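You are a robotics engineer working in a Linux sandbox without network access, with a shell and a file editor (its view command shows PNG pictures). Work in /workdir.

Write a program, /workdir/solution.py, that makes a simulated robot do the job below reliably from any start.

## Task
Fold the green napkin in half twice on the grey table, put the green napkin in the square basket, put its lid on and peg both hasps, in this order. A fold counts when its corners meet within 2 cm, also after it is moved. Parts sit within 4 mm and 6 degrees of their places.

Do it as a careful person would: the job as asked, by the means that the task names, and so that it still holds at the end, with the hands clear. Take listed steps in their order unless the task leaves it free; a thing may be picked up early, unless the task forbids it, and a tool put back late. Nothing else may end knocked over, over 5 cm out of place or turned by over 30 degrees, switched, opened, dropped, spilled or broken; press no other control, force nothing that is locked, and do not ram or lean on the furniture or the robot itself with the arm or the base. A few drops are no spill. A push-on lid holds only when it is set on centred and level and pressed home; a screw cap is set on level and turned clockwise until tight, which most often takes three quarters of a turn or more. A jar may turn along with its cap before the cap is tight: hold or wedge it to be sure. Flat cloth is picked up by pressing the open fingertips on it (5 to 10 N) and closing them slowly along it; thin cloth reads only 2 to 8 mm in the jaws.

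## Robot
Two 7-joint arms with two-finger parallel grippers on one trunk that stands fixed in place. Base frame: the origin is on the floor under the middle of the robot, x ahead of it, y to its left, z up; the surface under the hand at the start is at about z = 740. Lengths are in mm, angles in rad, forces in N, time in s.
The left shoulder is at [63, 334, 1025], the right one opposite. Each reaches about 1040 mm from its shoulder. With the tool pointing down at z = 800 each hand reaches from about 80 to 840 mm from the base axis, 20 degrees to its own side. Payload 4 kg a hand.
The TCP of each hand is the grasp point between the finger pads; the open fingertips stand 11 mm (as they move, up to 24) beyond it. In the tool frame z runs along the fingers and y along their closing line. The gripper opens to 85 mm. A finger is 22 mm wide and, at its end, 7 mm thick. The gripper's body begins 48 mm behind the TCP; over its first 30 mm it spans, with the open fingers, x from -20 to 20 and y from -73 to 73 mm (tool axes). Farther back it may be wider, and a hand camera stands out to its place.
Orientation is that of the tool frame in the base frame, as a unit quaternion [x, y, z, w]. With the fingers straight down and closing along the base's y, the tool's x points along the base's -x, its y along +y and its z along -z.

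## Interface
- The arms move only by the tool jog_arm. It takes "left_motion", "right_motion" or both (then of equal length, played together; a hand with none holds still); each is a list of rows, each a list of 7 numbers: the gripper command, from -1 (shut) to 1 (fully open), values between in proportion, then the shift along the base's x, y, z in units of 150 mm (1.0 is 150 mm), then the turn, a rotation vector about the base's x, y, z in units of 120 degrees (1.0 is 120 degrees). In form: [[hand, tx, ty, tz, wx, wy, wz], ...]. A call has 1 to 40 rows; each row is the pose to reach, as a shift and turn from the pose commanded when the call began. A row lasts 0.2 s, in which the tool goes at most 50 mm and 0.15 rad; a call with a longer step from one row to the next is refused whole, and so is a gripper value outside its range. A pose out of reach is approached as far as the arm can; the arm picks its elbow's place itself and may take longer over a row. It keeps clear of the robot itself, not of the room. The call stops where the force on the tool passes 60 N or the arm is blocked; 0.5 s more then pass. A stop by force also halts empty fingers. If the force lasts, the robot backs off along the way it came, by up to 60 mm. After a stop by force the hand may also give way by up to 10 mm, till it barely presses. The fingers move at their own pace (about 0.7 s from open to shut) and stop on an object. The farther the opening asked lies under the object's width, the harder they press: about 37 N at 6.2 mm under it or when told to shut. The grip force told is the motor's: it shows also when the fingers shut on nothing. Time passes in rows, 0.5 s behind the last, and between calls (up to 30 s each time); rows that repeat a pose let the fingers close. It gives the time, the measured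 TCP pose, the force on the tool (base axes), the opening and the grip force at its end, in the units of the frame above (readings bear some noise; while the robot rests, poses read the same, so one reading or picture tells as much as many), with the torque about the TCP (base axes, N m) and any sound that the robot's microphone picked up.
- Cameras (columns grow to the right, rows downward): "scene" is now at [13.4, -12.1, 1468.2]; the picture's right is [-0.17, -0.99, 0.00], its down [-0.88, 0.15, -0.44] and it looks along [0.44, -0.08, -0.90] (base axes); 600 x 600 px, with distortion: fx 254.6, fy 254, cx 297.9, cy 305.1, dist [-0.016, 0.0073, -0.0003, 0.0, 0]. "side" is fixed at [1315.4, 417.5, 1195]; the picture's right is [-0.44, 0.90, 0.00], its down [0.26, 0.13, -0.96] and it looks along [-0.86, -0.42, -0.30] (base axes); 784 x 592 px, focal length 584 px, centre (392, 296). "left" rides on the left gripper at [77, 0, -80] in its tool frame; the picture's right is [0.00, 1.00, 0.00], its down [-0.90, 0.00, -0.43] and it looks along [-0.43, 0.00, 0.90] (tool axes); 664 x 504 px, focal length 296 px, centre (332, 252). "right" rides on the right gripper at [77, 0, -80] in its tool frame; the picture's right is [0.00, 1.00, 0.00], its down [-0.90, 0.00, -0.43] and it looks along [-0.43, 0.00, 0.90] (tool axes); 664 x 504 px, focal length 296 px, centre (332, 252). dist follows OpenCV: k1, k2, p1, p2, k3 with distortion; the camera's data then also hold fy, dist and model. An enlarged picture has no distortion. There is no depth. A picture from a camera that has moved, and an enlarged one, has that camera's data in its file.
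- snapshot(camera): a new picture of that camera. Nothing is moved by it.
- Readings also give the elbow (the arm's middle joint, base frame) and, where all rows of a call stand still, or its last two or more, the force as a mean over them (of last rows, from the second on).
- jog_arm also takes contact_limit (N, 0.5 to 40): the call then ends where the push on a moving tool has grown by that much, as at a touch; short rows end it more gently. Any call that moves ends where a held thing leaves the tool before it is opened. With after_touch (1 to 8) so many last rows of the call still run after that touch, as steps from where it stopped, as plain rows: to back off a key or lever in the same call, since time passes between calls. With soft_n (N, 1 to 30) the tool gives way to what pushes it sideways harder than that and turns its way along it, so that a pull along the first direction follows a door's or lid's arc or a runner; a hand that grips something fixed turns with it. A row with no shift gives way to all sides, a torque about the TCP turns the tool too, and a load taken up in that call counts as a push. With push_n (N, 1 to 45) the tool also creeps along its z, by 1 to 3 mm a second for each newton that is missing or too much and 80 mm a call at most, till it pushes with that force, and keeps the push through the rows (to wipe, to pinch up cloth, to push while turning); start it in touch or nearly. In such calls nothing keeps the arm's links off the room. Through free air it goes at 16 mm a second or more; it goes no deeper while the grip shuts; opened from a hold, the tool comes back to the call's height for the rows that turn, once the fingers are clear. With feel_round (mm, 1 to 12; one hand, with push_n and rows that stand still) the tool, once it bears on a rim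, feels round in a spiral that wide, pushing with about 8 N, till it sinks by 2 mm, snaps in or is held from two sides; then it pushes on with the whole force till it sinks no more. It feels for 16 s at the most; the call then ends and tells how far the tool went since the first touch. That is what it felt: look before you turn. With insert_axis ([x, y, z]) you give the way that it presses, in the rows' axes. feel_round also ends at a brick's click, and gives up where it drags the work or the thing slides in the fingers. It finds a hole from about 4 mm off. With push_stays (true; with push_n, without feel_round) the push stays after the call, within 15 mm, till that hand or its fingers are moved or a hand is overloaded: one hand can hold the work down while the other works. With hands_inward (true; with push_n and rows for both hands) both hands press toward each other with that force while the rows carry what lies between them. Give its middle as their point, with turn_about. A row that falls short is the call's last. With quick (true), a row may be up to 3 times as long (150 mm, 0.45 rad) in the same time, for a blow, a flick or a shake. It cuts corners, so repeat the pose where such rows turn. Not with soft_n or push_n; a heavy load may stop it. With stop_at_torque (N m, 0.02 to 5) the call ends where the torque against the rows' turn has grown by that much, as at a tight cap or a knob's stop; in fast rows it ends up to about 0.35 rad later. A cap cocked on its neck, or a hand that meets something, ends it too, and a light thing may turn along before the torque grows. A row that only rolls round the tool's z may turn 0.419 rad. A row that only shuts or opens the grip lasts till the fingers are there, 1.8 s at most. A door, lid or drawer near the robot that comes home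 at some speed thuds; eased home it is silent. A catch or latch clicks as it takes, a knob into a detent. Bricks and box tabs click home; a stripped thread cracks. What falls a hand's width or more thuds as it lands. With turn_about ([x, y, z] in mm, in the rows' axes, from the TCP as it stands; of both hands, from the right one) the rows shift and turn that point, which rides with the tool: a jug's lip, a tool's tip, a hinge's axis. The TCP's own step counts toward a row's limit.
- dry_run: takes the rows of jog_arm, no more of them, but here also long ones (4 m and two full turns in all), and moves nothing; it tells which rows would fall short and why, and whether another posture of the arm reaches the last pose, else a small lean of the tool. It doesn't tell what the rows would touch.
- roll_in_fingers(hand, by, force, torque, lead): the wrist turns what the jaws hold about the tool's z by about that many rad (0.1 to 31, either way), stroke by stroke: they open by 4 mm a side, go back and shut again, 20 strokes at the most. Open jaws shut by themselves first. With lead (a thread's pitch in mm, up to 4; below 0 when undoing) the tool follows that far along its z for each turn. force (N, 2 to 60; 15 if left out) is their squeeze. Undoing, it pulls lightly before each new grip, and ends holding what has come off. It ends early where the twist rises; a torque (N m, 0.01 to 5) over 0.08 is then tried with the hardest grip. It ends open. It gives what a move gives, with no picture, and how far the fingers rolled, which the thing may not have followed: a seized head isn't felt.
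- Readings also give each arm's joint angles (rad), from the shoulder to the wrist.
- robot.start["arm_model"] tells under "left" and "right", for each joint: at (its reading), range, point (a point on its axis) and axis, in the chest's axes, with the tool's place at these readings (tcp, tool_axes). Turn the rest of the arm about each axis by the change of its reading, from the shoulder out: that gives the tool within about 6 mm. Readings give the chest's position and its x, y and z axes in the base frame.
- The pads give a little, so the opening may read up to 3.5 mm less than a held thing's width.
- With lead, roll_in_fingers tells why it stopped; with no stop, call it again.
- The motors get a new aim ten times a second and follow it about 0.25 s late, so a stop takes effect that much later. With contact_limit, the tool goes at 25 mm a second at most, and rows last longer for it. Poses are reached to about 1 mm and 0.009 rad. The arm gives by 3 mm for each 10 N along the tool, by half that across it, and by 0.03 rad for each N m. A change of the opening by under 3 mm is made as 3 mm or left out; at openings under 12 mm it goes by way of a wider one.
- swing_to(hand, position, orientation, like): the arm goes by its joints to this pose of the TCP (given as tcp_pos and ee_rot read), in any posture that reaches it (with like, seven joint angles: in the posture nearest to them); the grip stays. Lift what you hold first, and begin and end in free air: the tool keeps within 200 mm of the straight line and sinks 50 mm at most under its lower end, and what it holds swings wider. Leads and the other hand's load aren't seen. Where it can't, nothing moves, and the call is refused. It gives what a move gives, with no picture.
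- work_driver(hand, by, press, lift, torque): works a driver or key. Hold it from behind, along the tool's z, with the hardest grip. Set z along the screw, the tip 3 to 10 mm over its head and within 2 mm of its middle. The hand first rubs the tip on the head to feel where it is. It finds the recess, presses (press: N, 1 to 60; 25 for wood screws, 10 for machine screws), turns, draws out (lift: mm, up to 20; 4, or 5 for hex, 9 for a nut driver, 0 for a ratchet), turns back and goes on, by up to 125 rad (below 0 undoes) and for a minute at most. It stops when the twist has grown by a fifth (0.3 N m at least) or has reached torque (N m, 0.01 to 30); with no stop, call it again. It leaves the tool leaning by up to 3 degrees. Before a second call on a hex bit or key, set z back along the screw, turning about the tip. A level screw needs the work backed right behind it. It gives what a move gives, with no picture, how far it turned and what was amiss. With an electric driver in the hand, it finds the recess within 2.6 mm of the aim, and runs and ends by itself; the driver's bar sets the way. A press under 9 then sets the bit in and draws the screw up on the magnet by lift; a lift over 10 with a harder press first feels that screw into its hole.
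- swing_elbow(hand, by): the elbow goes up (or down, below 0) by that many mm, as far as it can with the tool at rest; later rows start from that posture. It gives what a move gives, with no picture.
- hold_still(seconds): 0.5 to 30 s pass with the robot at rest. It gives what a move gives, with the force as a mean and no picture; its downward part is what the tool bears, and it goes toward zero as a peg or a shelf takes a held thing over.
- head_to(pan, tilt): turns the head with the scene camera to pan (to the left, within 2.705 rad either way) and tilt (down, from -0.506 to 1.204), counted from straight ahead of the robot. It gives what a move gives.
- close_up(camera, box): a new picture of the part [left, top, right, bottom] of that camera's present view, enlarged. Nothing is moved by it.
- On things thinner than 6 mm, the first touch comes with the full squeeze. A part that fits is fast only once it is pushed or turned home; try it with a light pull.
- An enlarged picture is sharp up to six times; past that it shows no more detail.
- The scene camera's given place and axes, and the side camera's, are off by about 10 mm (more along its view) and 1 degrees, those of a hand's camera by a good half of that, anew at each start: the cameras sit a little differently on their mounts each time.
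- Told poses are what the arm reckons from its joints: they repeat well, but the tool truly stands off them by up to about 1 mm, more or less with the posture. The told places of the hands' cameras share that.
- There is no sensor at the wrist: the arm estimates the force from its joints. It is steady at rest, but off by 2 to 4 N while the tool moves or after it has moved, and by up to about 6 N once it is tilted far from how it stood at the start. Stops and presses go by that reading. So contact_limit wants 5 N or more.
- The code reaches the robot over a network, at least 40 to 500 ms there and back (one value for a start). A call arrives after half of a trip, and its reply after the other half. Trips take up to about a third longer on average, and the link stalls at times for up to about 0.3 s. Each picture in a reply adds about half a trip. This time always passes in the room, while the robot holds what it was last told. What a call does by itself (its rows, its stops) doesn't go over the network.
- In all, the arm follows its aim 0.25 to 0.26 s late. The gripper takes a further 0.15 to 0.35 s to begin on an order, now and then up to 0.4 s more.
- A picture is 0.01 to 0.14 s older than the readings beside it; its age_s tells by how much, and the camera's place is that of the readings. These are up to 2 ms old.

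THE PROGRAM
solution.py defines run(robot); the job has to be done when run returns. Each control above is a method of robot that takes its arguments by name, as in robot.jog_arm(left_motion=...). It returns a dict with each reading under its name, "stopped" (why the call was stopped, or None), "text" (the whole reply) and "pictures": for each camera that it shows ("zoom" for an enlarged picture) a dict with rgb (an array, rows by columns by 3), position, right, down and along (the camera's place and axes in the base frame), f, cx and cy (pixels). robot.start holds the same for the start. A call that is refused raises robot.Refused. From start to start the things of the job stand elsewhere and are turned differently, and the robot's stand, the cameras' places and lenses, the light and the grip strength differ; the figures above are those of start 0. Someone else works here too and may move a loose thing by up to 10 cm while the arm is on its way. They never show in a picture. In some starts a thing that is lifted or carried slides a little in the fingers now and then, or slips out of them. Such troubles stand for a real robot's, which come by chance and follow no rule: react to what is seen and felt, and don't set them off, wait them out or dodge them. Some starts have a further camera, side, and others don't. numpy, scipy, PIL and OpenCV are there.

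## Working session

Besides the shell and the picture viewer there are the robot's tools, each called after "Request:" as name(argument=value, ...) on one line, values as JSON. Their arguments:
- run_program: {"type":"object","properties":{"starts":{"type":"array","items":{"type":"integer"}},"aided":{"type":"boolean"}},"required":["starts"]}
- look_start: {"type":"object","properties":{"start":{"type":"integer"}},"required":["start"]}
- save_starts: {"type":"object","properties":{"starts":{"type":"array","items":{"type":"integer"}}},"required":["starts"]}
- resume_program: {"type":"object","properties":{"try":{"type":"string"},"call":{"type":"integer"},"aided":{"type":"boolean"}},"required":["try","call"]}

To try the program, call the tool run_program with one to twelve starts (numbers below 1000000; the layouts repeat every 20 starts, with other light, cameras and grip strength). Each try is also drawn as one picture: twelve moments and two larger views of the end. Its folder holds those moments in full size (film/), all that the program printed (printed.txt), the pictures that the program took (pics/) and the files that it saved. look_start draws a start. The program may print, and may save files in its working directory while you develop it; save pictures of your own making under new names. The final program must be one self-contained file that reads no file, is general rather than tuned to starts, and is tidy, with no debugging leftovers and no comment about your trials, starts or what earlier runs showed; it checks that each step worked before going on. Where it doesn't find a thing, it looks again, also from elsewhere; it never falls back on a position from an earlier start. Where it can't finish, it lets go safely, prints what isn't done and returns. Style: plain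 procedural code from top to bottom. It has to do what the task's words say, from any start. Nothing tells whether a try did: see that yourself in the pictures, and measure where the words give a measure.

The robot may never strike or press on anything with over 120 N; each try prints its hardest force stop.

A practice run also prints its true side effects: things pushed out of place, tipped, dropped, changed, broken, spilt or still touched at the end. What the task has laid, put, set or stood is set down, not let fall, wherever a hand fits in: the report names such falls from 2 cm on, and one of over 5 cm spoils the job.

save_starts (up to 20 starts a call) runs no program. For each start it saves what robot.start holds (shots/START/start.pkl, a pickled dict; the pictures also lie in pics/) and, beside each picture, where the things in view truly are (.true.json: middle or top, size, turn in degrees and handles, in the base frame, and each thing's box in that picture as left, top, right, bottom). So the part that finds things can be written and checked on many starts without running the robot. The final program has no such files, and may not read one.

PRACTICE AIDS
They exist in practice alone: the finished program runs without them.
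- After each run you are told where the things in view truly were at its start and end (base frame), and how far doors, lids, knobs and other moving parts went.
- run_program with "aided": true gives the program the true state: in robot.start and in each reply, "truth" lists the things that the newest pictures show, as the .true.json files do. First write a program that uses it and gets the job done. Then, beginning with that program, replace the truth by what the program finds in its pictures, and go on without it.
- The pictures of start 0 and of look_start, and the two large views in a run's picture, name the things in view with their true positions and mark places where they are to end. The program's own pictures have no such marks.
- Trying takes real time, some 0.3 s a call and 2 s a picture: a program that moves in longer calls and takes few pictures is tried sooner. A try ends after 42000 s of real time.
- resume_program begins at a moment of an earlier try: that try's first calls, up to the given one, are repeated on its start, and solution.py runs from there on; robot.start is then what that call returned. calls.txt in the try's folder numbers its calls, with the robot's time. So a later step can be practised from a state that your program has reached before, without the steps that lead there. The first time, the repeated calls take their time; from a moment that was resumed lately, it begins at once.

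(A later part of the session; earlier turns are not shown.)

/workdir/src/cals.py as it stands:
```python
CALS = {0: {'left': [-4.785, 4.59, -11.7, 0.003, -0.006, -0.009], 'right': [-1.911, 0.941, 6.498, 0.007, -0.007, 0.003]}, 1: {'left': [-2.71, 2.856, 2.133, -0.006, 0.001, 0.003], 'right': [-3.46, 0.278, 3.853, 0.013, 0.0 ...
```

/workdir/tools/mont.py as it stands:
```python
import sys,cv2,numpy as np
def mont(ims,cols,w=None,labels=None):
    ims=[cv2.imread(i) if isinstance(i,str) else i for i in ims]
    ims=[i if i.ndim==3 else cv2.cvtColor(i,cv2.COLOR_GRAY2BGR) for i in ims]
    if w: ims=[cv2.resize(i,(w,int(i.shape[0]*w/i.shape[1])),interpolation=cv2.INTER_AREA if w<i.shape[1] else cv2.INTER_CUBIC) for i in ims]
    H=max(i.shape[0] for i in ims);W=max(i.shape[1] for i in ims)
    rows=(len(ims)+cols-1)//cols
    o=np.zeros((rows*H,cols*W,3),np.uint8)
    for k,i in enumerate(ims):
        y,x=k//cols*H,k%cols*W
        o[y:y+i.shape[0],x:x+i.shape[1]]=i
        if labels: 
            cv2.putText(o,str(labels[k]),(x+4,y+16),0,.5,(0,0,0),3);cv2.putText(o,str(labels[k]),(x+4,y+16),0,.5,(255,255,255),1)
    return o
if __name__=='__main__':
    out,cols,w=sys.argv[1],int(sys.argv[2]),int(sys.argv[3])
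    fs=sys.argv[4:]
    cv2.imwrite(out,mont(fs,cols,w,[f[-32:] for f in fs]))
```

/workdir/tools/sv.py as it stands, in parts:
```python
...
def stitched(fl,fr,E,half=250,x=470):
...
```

```bash
cd /workdir && cat src/chain2.py src/exp16.py; cat tools/sum2.py
```

```text
V = {}
DICE = np.random.default_rng(1)
def C():
    return np.array(tr()['own_corners'])
def see(robot, tag, cam='right', hands=HANDS):
    snap(robot, cam, tag=tag)
    log('##', tag, 't=%.0f' % now['t'], ' '.join('%.1f/%.0f' % (gap(h), now[h + '_grasp_force']) for h in hands), C().round().astype(int).tolist() if tr() else None, tr() and tr()['top_z'])
def pose_of(name):
    t = tr(name=name); return P(*t['centre'][:2]), np.radians(t['yaw'] + 90)
def to_flat(robot, limit, fix_ears):
    k = V['k']
    for h in HANDS: camera_error[h] = np.array(CALS[k][h])
    lid = pose_of('plaited lid'); basket = pose_of('plaited basket'); nap = P(*tr()['centre'][:2]); pegs = [t['centre'] for t in trs('basket peg')]
    near = tr(name='grey table')['top'][0] - 345
    for h in HANDS:
        stand(robot, h, P(480, SIDE[h] * 260, 1090), tool(0, (-0.2, 0)))
    lane = max([p[:, 1].max() for p in outlines([basket])] + [p[1] + 30 for p in pegs]) + 215
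    for attempt in range(3):
        snap(robot, 'left'); lid = pose_of('plaited lid')
        park = P(max(lid[0][0], 420), lane + 180 + 35 + 118)
        turn = nearest(-lid[1], 0, np.pi)
        if np.linalg.norm(lid[0] - park) < 10 and abs(turn) < 0.1: break
        move(robot, left=[(at(lid[0], 860), tool(-turn / 2 + 0.3), 60)]); snap(robot, 'left', tag='knob'); lid = pose_of('plaited lid')
        move(robot, left=[(at(lid[0], 830),), (at(lid[0], 781),), (None, None, 0)])
        move(robot, left=[(at(lid[0], 795),), (at(park, 795),), (None, tool(turn / 2 + 0.3))]); move(robot, left=[(at(park, 778),)], contact_limit=6)
        move(robot, left=[(None, None, 60), (at(where('left'), 900),)])
    snap(robot, 'right'); basket = pose_of('plaited basket')
    things = [(lid, 752), (basket, 800)]
    V.update(lane=lane, near=near, things=things, basket=basket)
    y, ahead, fixes = nap[1], 0, 0
    for it in range(12):
        rim = survey(robot, y, things)
        misfit(rim, NAPKIN, NAPKIN)
        c = corners_of(rim)
        sizes = np.linalg.norm(c - np.roll(c, 1, 0), axis=1) - NAPKIN
        stray = max(abs(inside(rim, p)) for i in range(4) for p in np.linspace(c[i - 1], c[i], 21)[3:-3])
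        if ahead and np.abs(sizes[1::2]).max() < 20 and np.abs(sizes[::2]).max() < 29 and stray < 9:
            ears = [e for e in ears_of(rim) if e[0] > 8.5]
            if not ears or fixes >= 3 or not fix_ears: break
            fixes += 1
            for ear in ears: turn_out(robot, *ear, lane)
            continue
        if now['t'] > limit: return
        hold, ahead = edge_hold(rim, P(ahead, 0) if it else None, [lid, basket], near)
        if not hold: hold, ahead = tip_hold(rim, [lid, basket], near)
        if not hold: log('NO HOLD'); continue
        spread(robot, hold, ahead, lane, near)
        y, fixes = lane, 0
    else: return
    for held, free in ((0, 3), (1, 2)) if ahead > 0 else ((3, 0), (2, 1)):
        c[held] = c[free] + NAPKIN * unit(heading(c[held] - c[free]))
    return c
def watch(robot, hand, xy, side):
    move(robot, **{hand: [(at(xy + P(-20, side * 360), 960), tool(0, (0, side * 0.55)), 85)]})
def run(robot):
    note(robot.start); V['k'] = layout_of(robot); v = STARTS.index(V['k'])
    V.update(way='AB'[v % 2], tilts=[(0.7, 0.35, 0.7), (0.35, 1.1, 0.5), (1.1, 0.7, 0.35)][v // 2 % 3], pinned=v >= 6, scoops=[(24, 0.35), (24, 0), (30, 0.5), (30, 0.25), (32, 0)])
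    log('layout', V)
    c = to_flat(robot, 200, True)
    if c is None: return
    lane, things = V['lane'], V['things']
    if V['way'] == 'A':
        hold, end, line, way, mover, free = middle_hold(c, (19, 19)), P(480, lane), np.pi / 2, P(-1, 0), *HANDS[::1 if lane > 55 else -1]
    else:
        hold, end, line, way, mover, free = middle_hold(c, (19, 19), ['right']), P(max(V['near'] + 60, 370) + 160, min(lane + 100, 170)), 0, P(0, 1), 'left', 'right'
    if not pinch(robot, hold, 52): return
    lay(robot, hold, end, line, way, 260, 930, '1')
    centre, out, radius = end + 15 * way, SIDE[mover] * unit(line), hold['span'] / 2
    angles = np.linspace(0, np.pi, 25)
    if V['pinned']:
        roll(robot, mover, centre, out, -way, radius, V['tilts'][0], angles[1:12]); see(robot, 'Rpin', mover)
    set_free(robot, [free])
    watch(robot, free, centre - 90 * way, SIDE[free])
    see(robot, 'FOLD1', free)
    for n, tilt in enumerate(V['tilts']):
        if n:
            roll(robot, mover, centre, out, -way, radius, 0.6, angles[::-1][1:]); see(robot, 'UNDO', free)
        roll(robot, mover, centre, out, -way, radius, tilt, angles[12 if V['pinned'] and n == 0 else 1:17]); see(robot, 'Rmid', free)
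        roll(robot, mover, centre, out, -way, radius, tilt, angles[17:]); see(robot, 'ROLL%02d' % (tilt * 10), free); snap(robot, mover, tag='own')
    set_free(robot, [mover])
    move(robot, **{mover: [(at(where(mover), 950),)]})
    y = centre[1] + (-85 * SIDE[mover] if V['way'] == 'A' else -85)
    rim = survey(robot, y, things, 'fold2'); see(robot, 'FOLD2'); misfit(rim, NAPKIN / 2, NAPKIN / 2)
    for n in range(3):
        if now['t'] > 310 or area(rim) > 1.5 * 179 ** 2: return
        c = corners_of(rim)
        depth, lean = V['scoops'][(v // 2 + 2 * n) % 5]
        a, b = (c[3], c[2]) if V['way'] == 'A' or n else (c[0], c[1])
        along = unit(heading(a - b)); inward = P(along[1], -along[0]) * (1 if V['way'] == 'A' or n else -1)
        hold = hold_between((a + b) / 2 + 64 * along, (a + b) / 2 - 64 * along)
        if not scoop(robot, hold, inward, depth, lean): return
        carry(robot, [pair(hold, 765, -0.3 * inward)])
        y = np.clip(0, lane - 65, lane + 65)
        lay(robot, hold, P(470, y), np.pi / 2, P(-1, 0), 260, 945, 'T%d_%02d' % (depth, lean * 100))
        set_free(robot, HANDS)
        rim = survey(robot, y, things, 'again'); see(robot, 'END'); misfit(rim, NAPKIN / 2, NAPKIN / 2)
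STARTS = [0, 1, 3, 4, 6, 8, 9, 10, 12, 13, 16, 19]
import re,sys,json,glob,numpy as np
run=sys.argv[1]
J=lambda a:str(np.round(a).astype(int).tolist()).replace(' ','').replace('],[',' ').replace('[','').replace(']','')
for s in sys.argv[2:] or sorted((d.split('start')[1] for d in glob.glob(f'/workdir/runs/{run}_start*')),key=int):
    L=open(f'/workdir/runs/{run}_start{s}/log.txt').read().split('\n'); out=[]; pr=None
    for i,l in enumerate(L):
        if l.startswith('layout'): print('==',s,re.sub(r"['{}]",'',l[7:]).split('scoops')[0])
        if l.startswith('MISFIT') and not L[i-1].startswith('##'): out.append(re.search(r'area 0?([\d.]+)',l)[1][:-1])
        if l.startswith('EARS'): out.append('E'+l[5:].replace(' ',''))
        m=re.match(r'## (\w+) t=(\d+) (\S+ \S+) (\[\[.*\]\]) (\S+)',l)
        if m:
            c=np.array(json.loads(m[4]),float); t=m[1]
            d=np.linalg.norm(c[:,None]-c,axis=2)
            if t=='1laid' or t=='FOLD1' or t=='UNDO':
                if t=='1laid' or pr is None: pr=min([((0,1),(2,3)),((0,3),(1,2))],key=lambda p:d[p[0]]+d[p[1]])
                if t!='1laid': out.append(t+' '+' '.join('%s(%s)'%(J(c[a,:2]),J((c[b]-c[a])[:2])) for a,b in pr))
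            elif 'shut' in t: out.append('%s %s'%(t,m[3]))
            elif t.startswith('ROLL'): out.append(t+' '+' '.join('%s(%s)'%(J(c[a]-(0,0,740)),J((c[b]-c[a])[:2])) for a,b in pr)+' top%d'%(float(m[5])-740))
            elif t in ('FOLD2','END') or (t.endswith('hang') and t!='1hang'): out.append('%s %.0f [%s]'%(t,d.max(),J((c-np.median(c,0))[:,:3 if 'hang' in t else 2])))
            if t in('FOLD1','FOLD2','END') or t.startswith('ROLL'): print('  ',' '.join(out),'t='+m[2]); out=[]
        if ('stopped' in l and 'as was asked' not in l and 'left the tool' not in l) or ('SHORT' in l and float(re.search(r'\[\s*(\S+)',l)[1])>12): out.append('!'+l[:70])
    if out: print('  ',' '.join(out))
```

```bash
cd /workdir && cat tools/ears.py; cat tools/ld.py; python tools/sum2.py 030 | cut -c1-220 | head -90
```

```text
import sys,glob,re,os
sys.path.insert(0,'/workdir/tools')
from sv import *
exec(open('/workdir/src/cals.py').read())
run=sys.argv[1]; ims=[];labs=[]
for s in sys.argv[2:]:
    d=f'/workdir/runs/{run}_start{s}'; E=errors(d) or {h:np.array(v) for h,v in CALS[int(s)].items()}
    fs=sorted(glob.glob(d+'/p*_left_top.jpg'),key=lambda f:int(re.search(r'/p(\d+)_',f)[1]))[2:10]
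    for f in fs:
        n=int(re.search(r'/p(\d+)_',f)[1])
        ims.append(stitched(f,d+'/p%02d_right_top.jpg'%(n+1),E,225,510)); labs.append('%s p%d'%(s,n))
    while len(ims)%8: ims.append(ims[0]*0); labs.append('')
cv2.imwrite('/workdir/v/a.png',mont(ims,8,245,labs))
import pickle,cv2,numpy as np,glob,sys
sys.path.insert(0,'/workdir/tools')
from mont import mont
def load(f):
    f=glob.glob(f)[0] if '*' in f else f
    f=f.rsplit('.',1)[0]
    pic,now=pickle.load(open(f+'.pkl','rb'))
    pic['rgb']=cv2.imread(f+'.jpg')[...,::-1].copy()
    return pic,now
def tr(now,name='green napkin'):
    for t in now.get('truth',[]):
        if t['name']==name: return t
== 0 k: 0, way: A, tilts: (0.7, 0.35, 0.7), pinned: False, 
   .28 .76 .94 E[2,2,3,17] .93 E[1,2,2,0] 1shut 2.1/37 2.1/36 FOLD1 638,-143(-4,-18) 657,193(-44,13) t=137
   ROLL07 633,192,6(-13,22) 646,200,1(-44,13) top38 t=147
   UNDO 640,-144(-5,-10) 646,197(-45,12) ROLL03 638,189,4(-15,17) 638,204,1(-44,11) top37 t=159
   UNDO 638,-142(-2,-7) 637,201(-43,10) ROLL07 635,188,5(-11,17) 631,205,1(-43,9) top35 t=175
   FOLD2 54 [8,-18 -4,0 4,0 -38,9] t=187
   T24_35shut 2.8/14 2.1/37 T24_35hang 33 [4,-14,0 2,4,0 -4,4,-8 -2,-4,24] END 34 [1,-16 -1,2 5,2 -29,-2] t=207
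   T30_50shut 2.1/15 2.8/37 T30_50hang 78 [29,9,11 7,37,8 -8,-9,-31 -7,-38,-8] END 59 [-4,4 -4,27 24,-4 4,-31] t=233
   !stopped stopped in row 13 (right hand): the arm was blocked (forearm o T32_00shut 2.1/31 2.3/37 T32_00hang 89 [0,23,34 0,29,3 10,-23,-25 -2,-58,-3] END 87 [-34,22 -6,28 30,-22 6,-56] t=257
== 1 k: 1, way: B, tilts: (0.7, 0.35, 0.7), pinned: False, 
   .25 .82 .92 E[-1,16,4,0] .92 E[-1,18,4,0] .92 E[0,21,3,1] !SHORT right [16.38  0.02] [ 604. -131.  765.] [0.342, 0.925, -0.03, 1. .91 E[-1,5,2,1] 1shut 2.1/29 2.1/29 !SHORT right [57.1   0.43] [372. 188. 868.] [1.119,
   ROLL07 342,22,1(14,-10) 352,16,1(32,32) top28 t=203
   UNDO 707,11(-5,-2) 352,16(32,32) ROLL03 341,22,2(15,-11) 347,23,1(33,32) top27 t=220
   UNDO 703,10(-8,-1) 348,24(33,31) ROLL07 344,21,1(17,-10) 347,26,1(34,32) top26 t=240
   FOLD2 52 [-10,-2 7,-14 -7,2 27,34] t=254
   T24_35shut 2.1/29 2.1/11 T24_35hang 143 [-44,32,-20 -5,-64,46 17,-32,8 5,68,-8] END 154 [5,38 -48,-74 -5,-38 11,64] t=279
   T30_50shut 3.6/5 2.4/10 T30_50hang 176 [-20,20,-20 -26,-91,50 20,-20,12 20,67,-12] END 187 [10,24 -54,-92 -10,-24 16,81] t=303
== 3 k: 3, way: A, tilts: (0.35, 1.1, 0.5), pinned: False, 
   .28 .26 .41 .88 .95 E[6,2,3,3] 1shut 1.9/36 1.9/36 FOLD1 638,244(1,-4) 638,-110(-4,-2) t=168
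   ROLL03 637,-111,7(-11,-1) 630,-116,1(-5,-2) top30 t=174
   UNDO 640,244(-3,-7) 630,-114(-5,-1) ROLL11 627,-65,2(-60,24) 627,-113,1(-5,-2) top29 t=191
   UNDO 639,244(-79,-81) 627,-113(-5,-1) ROLL05 639,-108,1(-76,71) 624,-114,1(-5,-2) top28 t=204
   FOLD2 104 [17,3 2,-3 -2,-5 -59,74] t=214
   !stopped stopped in row 12 (right hand): the arm was blocked (forearm o T24_00shut 1.5/36 0.0/29 T24_00hang 93 [28,-42,0 -28,32,0 -32,28,0 30,-28,7] END 136 [-11,-74 12,60 11,54 -39,-54] t=233
== 4 k: 4, way: B, tilts: (0.35, 1.1, 0.5), pinned: False, 
   .32 .31 .39 .88 .94 E[7,1,5,4] 1shut 2.0/28 2.0/28 !SHORT right [69.31  0.45] [368. 190. 869.] [1.133, 1.342, -0.056, 0.36 FOLD1 707,11(-9,-1) 353,12(-3,-1) t=169
   ROLL03 354,10,13(0,11) 350,16,1(-4,0) top25 t=175
   UNDO 710,14(-19,-3) 353,16(-4,1) ROLL11 359,10,9(38,13) 353,18,1(-3,1) top26 t=192
   UNDO 709,11(-38,3) 353,19(-3,0) ROLL05 353,9,5(35,9) 352,20,1(-4,1) top26 t=207
   FOLD2 40 [1,-10 -1,1 -5,2 35,-1] t=220
== 6 k: 6, way: A, tilts: (1.1, 0.7, 0.35), pinned: False, 
   .32 .31 .43 .42 .43 .41 .26
== 8 k: 8, way: B, tilts: (1.1, 0.7, 0.35), pinned: False, 
   .31 .88 .92 .95 E[3,1,0,-1] 1shut 2.0/37 2.0/38 FOLD1 711,-34(-6,1) 352,-31(5,-2) t=156
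   ROLL11 404,80,5(30,-44) 354,-31,1(4,-2) top30 t=167
   UNDO 711,-26(-10,-6) 354,-31(4,-1) ROLL07 344,-22,2(19,-10) 350,-24,1(0,2) top30 t=186
   UNDO 709,-30(-10,-3) 350,-24(1,2) ROLL03 342,-21,2(16,-10) 347,-20,1(0,3) top29 t=202
   FOLD2 19 [-5,0 11,-12 0,0 0,4] t=216
   T30_50shut 1.6/38 2.0/38 T30_50hang 219 [-32,135,-12 30,-67,44 26,-69,12 -26,67,-12] END 229 [-4,138 -14,-90 26,-90 4,90] t=241
== 9 k: 9, way: A, tilts: (0.7, 0.35, 0.7), pinned: True, 
   .30 .81 .85 .95 E[4,-1,2,5] 1shut 2.2/26 2.2/26 FOLD1 673,-38(2,6) 638,227(2,-3) t=158
   ROLL07 634,235,3(-8,2) 635,229,1(3,-3) top29 t=164
   UNDO 640,-129(-3,5) 633,228(3,-3) ROLL03 639,232,6(-11,0) 623,234,2(4,-3) top28 t=179
   UNDO 640,-126(-2,6) 622,231(4,-3) ROLL07 638,230,7(-10,0) 618,233,2(5,-3) top29 t=197
   FOLD2 21 [12,0 3,0 -8,3 -3,0] t=209
   T30_25shut 1.4/26 1.4/26 T30_25hang 133 [0,66,16 -1,64,20 0,-64,-16 6,-64,-16] END 217 [-22,106 -22,100 22,-100 26,-106] t=233
== 10 k: 10, way: B, tilts: (0.7, 0.35, 0.7), pinned: True, 
   .27 .77 .84 .91 E[0,25,0,-1] .93 E[0,23,4,-1] .93 .93 E[24,4,-1,3] .92 E[21,5,-1,2] .92
== 12 k: 12, way: A, tilts: (0.35, 1.1, 0.5), pinned: True, 
   .25 .60 .75 .94 E[6,2,0,2] 1shut 1.9/36 1.9/36 FOLD1 636,-31(3,2) 679,272(-39,32) t=178
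   ROLL03 627,-39,1(2,2) 624,-40,2(11,19) top29 t=184
   UNDO 625,-35(2,2) 635,321(2,-4) ROLL11 624,-34,1(2,1) 544,30,3(42,-6) top31 t=202
   UNDO 623,-34(2,1) 632,321(4,-9) ROLL05 621,-36,1(2,1) 624,-34,2(11,14) top29 t=217
   FOLD2 21 [-2,-2 0,0 0,0 12,14] t=230
== 13 k: 13, way: B, tilts: (0.35, 1.1, 0.5), pinned: True, 
   .29 .71 .94 E[4,13,4,1] .93 .95 E[13,3,1,3] .93 E[14,4,1,2] .93
== 16 k: 16, way: A, tilts: (1.1, 0.7, 0.35), pinned: True, 
   .25 .61 .90 .95 E[23,2,0,3] .91 .88 .94 E[20,-1,4,5] .94 E[16,0,3,4] .94 E[15,0,4,4] .94 E[12,0,4,3] 1shut 2.0/36 2.0/36 FOLD1 601,258(21,-114) 638,-33(0,-20) t=309
   ROLL11 600,-4,2(-24,65) 637,-34,1(1,-19) top36 t=315
   UNDO 612,321(-24,-120) 637,-33(0,-19) ROLL07 615,-46,10(-36,110) 633,-34,1(-1,-21) top27 t=331
   UNDO 616,322(-31,-122) 632,-34(0,-21) ROLL03 620,-45,8(-43,111) 624,-40,1(-1,-21) top28 t=344
   FOLD2 135 [-2,-2 2,2 2,-19 -44,108] t=353
== 19 k: 19, way: B, tilts: (1.1, 0.7, 0.35), pinned: True, 
   .29 .76 .91 .95 E[3,2,0,15] .95 E[1,1,0,11] .95 E[1,2,0,15] .95 E[2,1,1,14] 1shut 2.0/24 2.0/25 FOLD1 339,-152(22,-5) 498,-110(68,-39) t=237
   ROLL11 339,-153,1(21,-4) 383,-32,6(61,-68) top37 t=245
   UNDO 340,-151(21,-4) 716,-132(-38,-17) ROLL07 338,-148,1(21,-4) 336,-126,2(50,-27) top45 t=264
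   UNDO 339,-147(20,-5) 716,-134(-39,-18) ROLL03 335,-143,1(20,-4) 335,-125,3(45,-29) top41 t=279
   FOLD2 54 [-10,2 10,-2 -10,20 35,-9] t=293
   T24_35shut 2.4/25 4.8/6 T24_35hang 59 [6,2,-16 -2,-2,2 -12,4,-2 2,-4,42] END 72 [17,2 -1,-2 1,10 -53,-12] t=317
```

```bash
cd /workdir && cat shots/0/pics/000_scene.true.json | head -c 3500; ls shots
```

```text
{"time_s": 0.0, "things": [{"name": "green napkin", "centre": [549.0, -29.0, 759.0], "corners": [[681.0, 85.0, 741.0], [661.0, 101.0, 741.0], [452.0, -64.0, 754.0], [576.0, -165.0, 741.0]], "top_z": 807.0, "own_corners": [[519.0, -17.0, 741.0], [460.0, -105.0, 741.0], [591.0, -159.0, 741.0], [664.0, 84.0, 741.0]], "lies_open": 0.33, "box": [241, 234, 315, 285]}, {"name": "grey table", "top": [635.0, -140.0, 740.0], "size": [1340.0, 690.0], "yaw": -90.0}, {"name": "square basket", "top": [550.0, -334.0, 745.0], "size": [224.0, 224.0], "yaw": -77.0}, {"name": "plaited basket", "centre": [550.0, -334.0, 770.0], "size": [236.0, 304.0, 60.0], "yaw": -77.0, "tilt": 0, "foot_top_z": [740.0, 800.0], "box": [319, 209, 414, 289]}, {"name": "plaited lid", "centre": [472.0, 316.0, 759.0], "size": [236.0, 304.0, 38.0], "yaw": -21.0, "tilt": 0, "foot_top_z": [740.0, 778.0], "box": [130, 259, 225, 334]}, {"name": "basket peg", "centre": [317.0, -258.0, 760.0], "size": [23.0, 23.0, 40.0], "yaw": -106.0, "tilt": 0, "foot_top_z": [740.0, 780.0], "box": [356, 304, 365, 314]}, {"name": "basket peg", "centre": [328.0, -425.0, 760.0], "size": [23.0, 23.0, 40.0], "yaw": -88.0, "tilt": 0, "foot_top_z": [740.0, 780.0], "box": [404, 294, 414, 304]}, {"name": "folded blue t-shirt", "centre": [481.0, -605.0, 771.0], "size": [189.0, 229.0, 21.0], "yaw": -89.0, "tilt": 0, "foot_top_z": [761.0, 782.0], "box": [410, 228, 479, 282]}, {"name": "folded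 blue t-shirt", "centre": [480.0, -613.0, 750.0], "size": [189.0, 229.0, 21.0], "yaw": -91.0, "tilt": 0, "foot_top_z": [738.0, 762.0], "box": [411, 240, 476, 285]}]}0
1
10
11
12
13
14
15
16
17
18
19
2
26
29
3
33
4
46
49
5
53
6
66
69
7
8
86
89
9
```

```bash
cd /workdir && cat tools/sv.py tools/mont.py; grep -h "top " runs/030_start*/log.txt | head -3; for s in 0 1 3 4 6 8 9 10 12 13 16 19; do echo $s $(grep "left_top" runs/030_start$s/log.txt | head -1); done
```

```text
"""stitched survey views: sv.py out run tagregex cols width starts..."""
import sys,glob,re,os
sys.path.insert(0,'/workdir/tools')
from ld import *
exec(open('/workdir/src/lib1.py').read())
def errors(d):
    E={}
    for h,v in re.findall(r'CAL (\w+) \[([^\]]*)\]',open(d+'/log.txt').read()): E[h]=np.array(v.replace(',',' ').split(),float)
    return E
def stitched(fl,fr,E,half=250,x=470):
    (pl,nl),(pr,nr)=load(fl),load(fr)
    c=np.array([x,(nl['left_tcp_pos'][1]+nl['right_tcp_pos'][1])/2])
    a,b=top_view(corrected(pl,E['left']),c,half),top_view(corrected(pr,E['right']),c,half)
    v=np.concatenate([b[:,:half],a[:,half:]],1)[::-1,::-1,::-1].copy()
    t=tr(nl) or tr(nr)
    if t:
        for i,p in enumerate(t['own_corners']):
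            q=(int(half-(p[1]-c[1])),int(half-(p[0]-c[0])))
            cv2.circle(v,q,4,(0,0,255),-1); cv2.putText(v,str(i),(q[0]+5,q[1]),0,.7,(255,0,255),2)
    return v
if __name__=='__main__':
    out,run,tag,cols,w=sys.argv[1:6]; cols=int(cols); ims=[];labs=[]
    for s in sys.argv[6:]:
        d=f'/workdir/runs/{run}_start{s}'; E=errors(d)
        fs=sorted(glob.glob(d+'/p*.jpg'),key=lambda f:int(re.search(r'/p(\d+)_',f)[1]))
        row=[(f,fs[i+1]) for i,f in enumerate(fs[:-1]) if re.search(r'_left_(%s)\.jpg'%tag,f)]
        for f,g in row: ims.append(stitched(f,g,E)); labs.append(s+' '+os.path.basename(f)[:-4].replace('_left',''))
        if os.environ.get('ROWS'):
            while len(ims)%cols: ims.append(ims[0]*0); labs.append('')
    cv2.imwrite(out,mont(ims,cols,int(w),labs))
import sys,cv2,numpy as np
def mont(ims,cols,w=None,labels=None):
    ims=[cv2.imread(i) if isinstance(i,str) else i for i in ims]
    ims=[i if i.ndim==3 else cv2.cvtColor(i,cv2.COLOR_GRAY2BGR) for i in ims]
    if w: ims=[cv2.resize(i,(w,int(i.shape[0]*w/i.shape[1])),interpolation=cv2.INTER_AREA if w<i.shape[1] else cv2.INTER_CUBIC) for i in ims]
    H=max(i.shape[0] for i in ims);W=max(i.shape[1] for i in ims)
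    rows=(len(ims)+cols-1)//cols
    o=np.zeros((rows*H,cols*W,3),np.uint8)
    for k,i in enumerate(ims):
        y,x=k//cols*H,k%cols*W
        o[y:y+i.shape[0],x:x+i.shape[1]]=i
        if labels: 
            cv2.putText(o,str(labels[k]),(x+4,y+16),0,.5,(0,0,0),3);cv2.putText(o,str(labels[k]),(x+4,y+16),0,.5,(255,255,255),1)
    return o
if __name__=='__main__':
    out,cols,w=sys.argv[1],int(sys.argv[2]),int(sys.argv[3])
    fs=sys.argv[4:]
    cv2.imwrite(out,mont(fs,cols,w,[f[-32:] for f in fs]))
    p05_left_top [[519, -17, 741], [460, -105, 741], [591, -159, 741], [664, 84, 741]] 0.33 807.0
    p06_right_top [[519, -17, 741], [460, -105, 741], [591, -159, 741], [664, 84, 741]] 0.33 807.0
    p07_left_top [[344, 174, 741], [431, -90, 754], [660, -170, 741], [678, 150, 741]] 0.8 782.0
0 p05_left_top [[519, -17, 741], [460, -105, 741], [591, -159, 741], [664, 84, 741]] 0.33 807.0
1 p05_left_top [[541, 78, 741], [473, -6, 773], [640, -43, 741], [623, 178, 741]] 0.3 802.0
3 p05_left_top [[479, 77, 741], [425, 8, 741], [584, -25, 741], [581, 173, 741]] 0.32 798.0
4 p05_left_top [[501, 0, 741], [434, -81, 741], [612, -126, 741], [640, 124, 741]] 0.37 809.0
6 p05_left_top [[432, -29, 741], [350, -119, 741], [485, -195, 741], [565, 42, 741]] 0.35 799.0
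8 p05_left_top [[402, 35, 741], [327, -40, 741], [480, -101, 741], [542, 140, 741]] 0.34 801.0
9 p05_left_top [[525, 31, 741], [459, -59, 749], [600, -146, 741], [663, 107, 741]] 0.34 801.0
10 p07_left_top [[535, 23, 741], [485, -81, 741], [668, -80, 741], [624, 110, 741]] 0.32 797.0
12 p05_left_top [[523, 160, 741], [444, 95, 741], [570, -26, 741], [627, 196, 741]] 0.31 794.0
13 p05_left_top [[506, 38, 741], [433, -15, 741], [618, -83, 741], [617, 119, 741]] 0.34 799.0
16 p05_left_top [[494, 115, 741], [430, 27, 762], [590, -33, 741], [565, 187, 741]] 0.31 807.0
19 p05_left_top [[529, -41, 741], [466, -95, 741], [631, -156, 741], [656, 64, 741]] 0.35 792.0
```

```bash
cd /workdir && cat > tools/heap.py <<'E'
import sys,glob,re,os
sys.path.insert(0,'/workdir/tools')
from sv import *
exec(open('/workdir/src/cals.py').read())
run=sys.argv[1]; nth=int(sys.argv[2]); ims=[];labs=[]
for s in sys.argv[3:]:
    d=f'/workdir/runs/{run}_start{s}'; E={h:np.array(v) for h,v in CALS[int(s)].items()}
    f=sorted(glob.glob(d+'/p*_left_top.jpg'),key=lambda f:int(re.search(r'/p(\d+)_',f)[1]))[nth]
    n=int(re.search(r'/p(\d+)_',f)[1])
    ims.append(stitched(f,d+'/p%02d_right_top.jpg'%(n+1),E,200 if nth==0 else 250,530)); labs.append('%s p%d'%(s,n))
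cv2.imwrite('/workdir/v/a.png',mont(ims,4,480,labs))
E
python tools/heap.py 030 0 0 1 3 4 6 8 9 10 12 13 16 19
```

```text
(no output)
```

View /workdir/v/a.png

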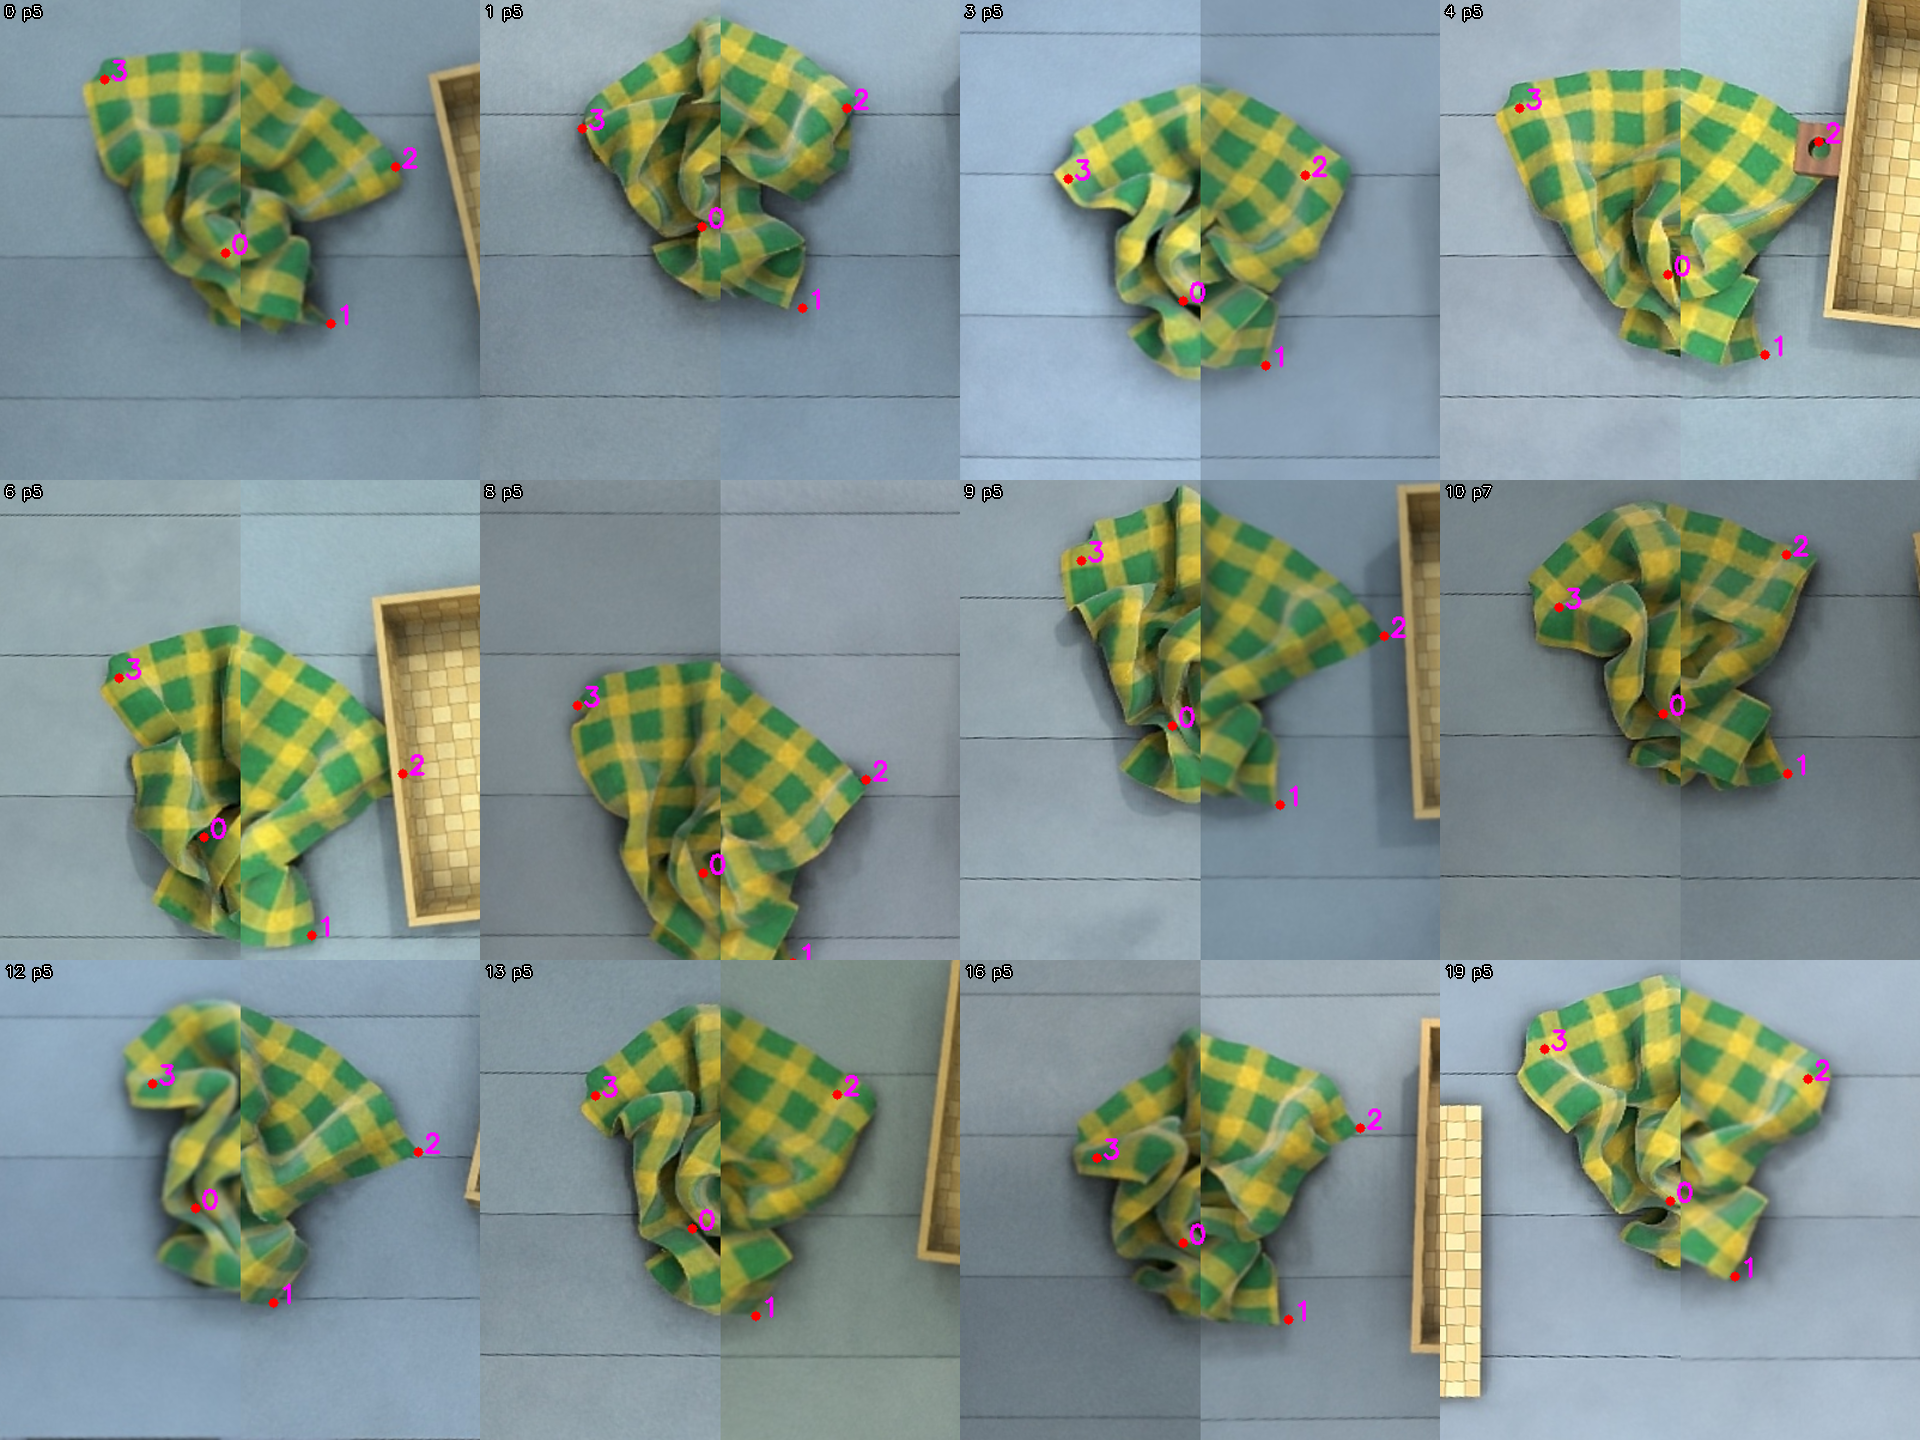

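```bash
cd /workdir && ls runs/030_start9/*.jpg | xargs -n1 basename | tr '\n' ' '; python tools/mont.py v/a.png 3 640 runs/030_start9/p*_FOLD1.jpg $(ls runs/030_start9/p*_Rmid.jpg | head -1) $(ls runs/030_start9/p*_ROLL07.jpg | head -1) $(ls runs/030_start9/p*_own.jpg | head -1) runs/030_start9/p*_fold2.jpg $(ls runs/030_start12/p*_ROLL03.jpg | head -1)  $(ls runs/030_start3/p*_ROLL03.jpg | head -1) runs/030_start12/p*_right_fold2.jpg
```

```text
p01_left_.jpg p02_left_knob.jpg p03_left_.jpg p04_right_.jpg p05_left_top.jpg p06_right_top.jpg p07_left_top.jpg p08_right_top.jpg p09_left_top.jpg p10_right_top.jpg p11_left_top.jpg p12_right_top.jpg p13_right_1shut.jpg p14_right_1hang.jpg p15_right_1laid.jpg p16_right_Rpin.jpg p17_left_FOLD1.jpg p18_left_Rmid.jpg p19_left_ROLL07.jpg p20_right_own.jpg p21_left_UNDO.jpg p22_left_Rmid.jpg p23_left_ROLL03.jpg p24_right_own.jpg p25_left_UNDO.jpg p26_left_Rmid.jpg p27_left_ROLL07.jpg p28_right_own.jpg p29_left_fold2.jpg p30_right_fold2.jpg p31_right_FOLD2.jpg p32_right_T30_25shut.jpg p33_right_T30_25hang.jpg p34_right_T30_25laid.jpg p35_left_again.jpg p36_right_again.jpg p37_right_END.jpg 
```

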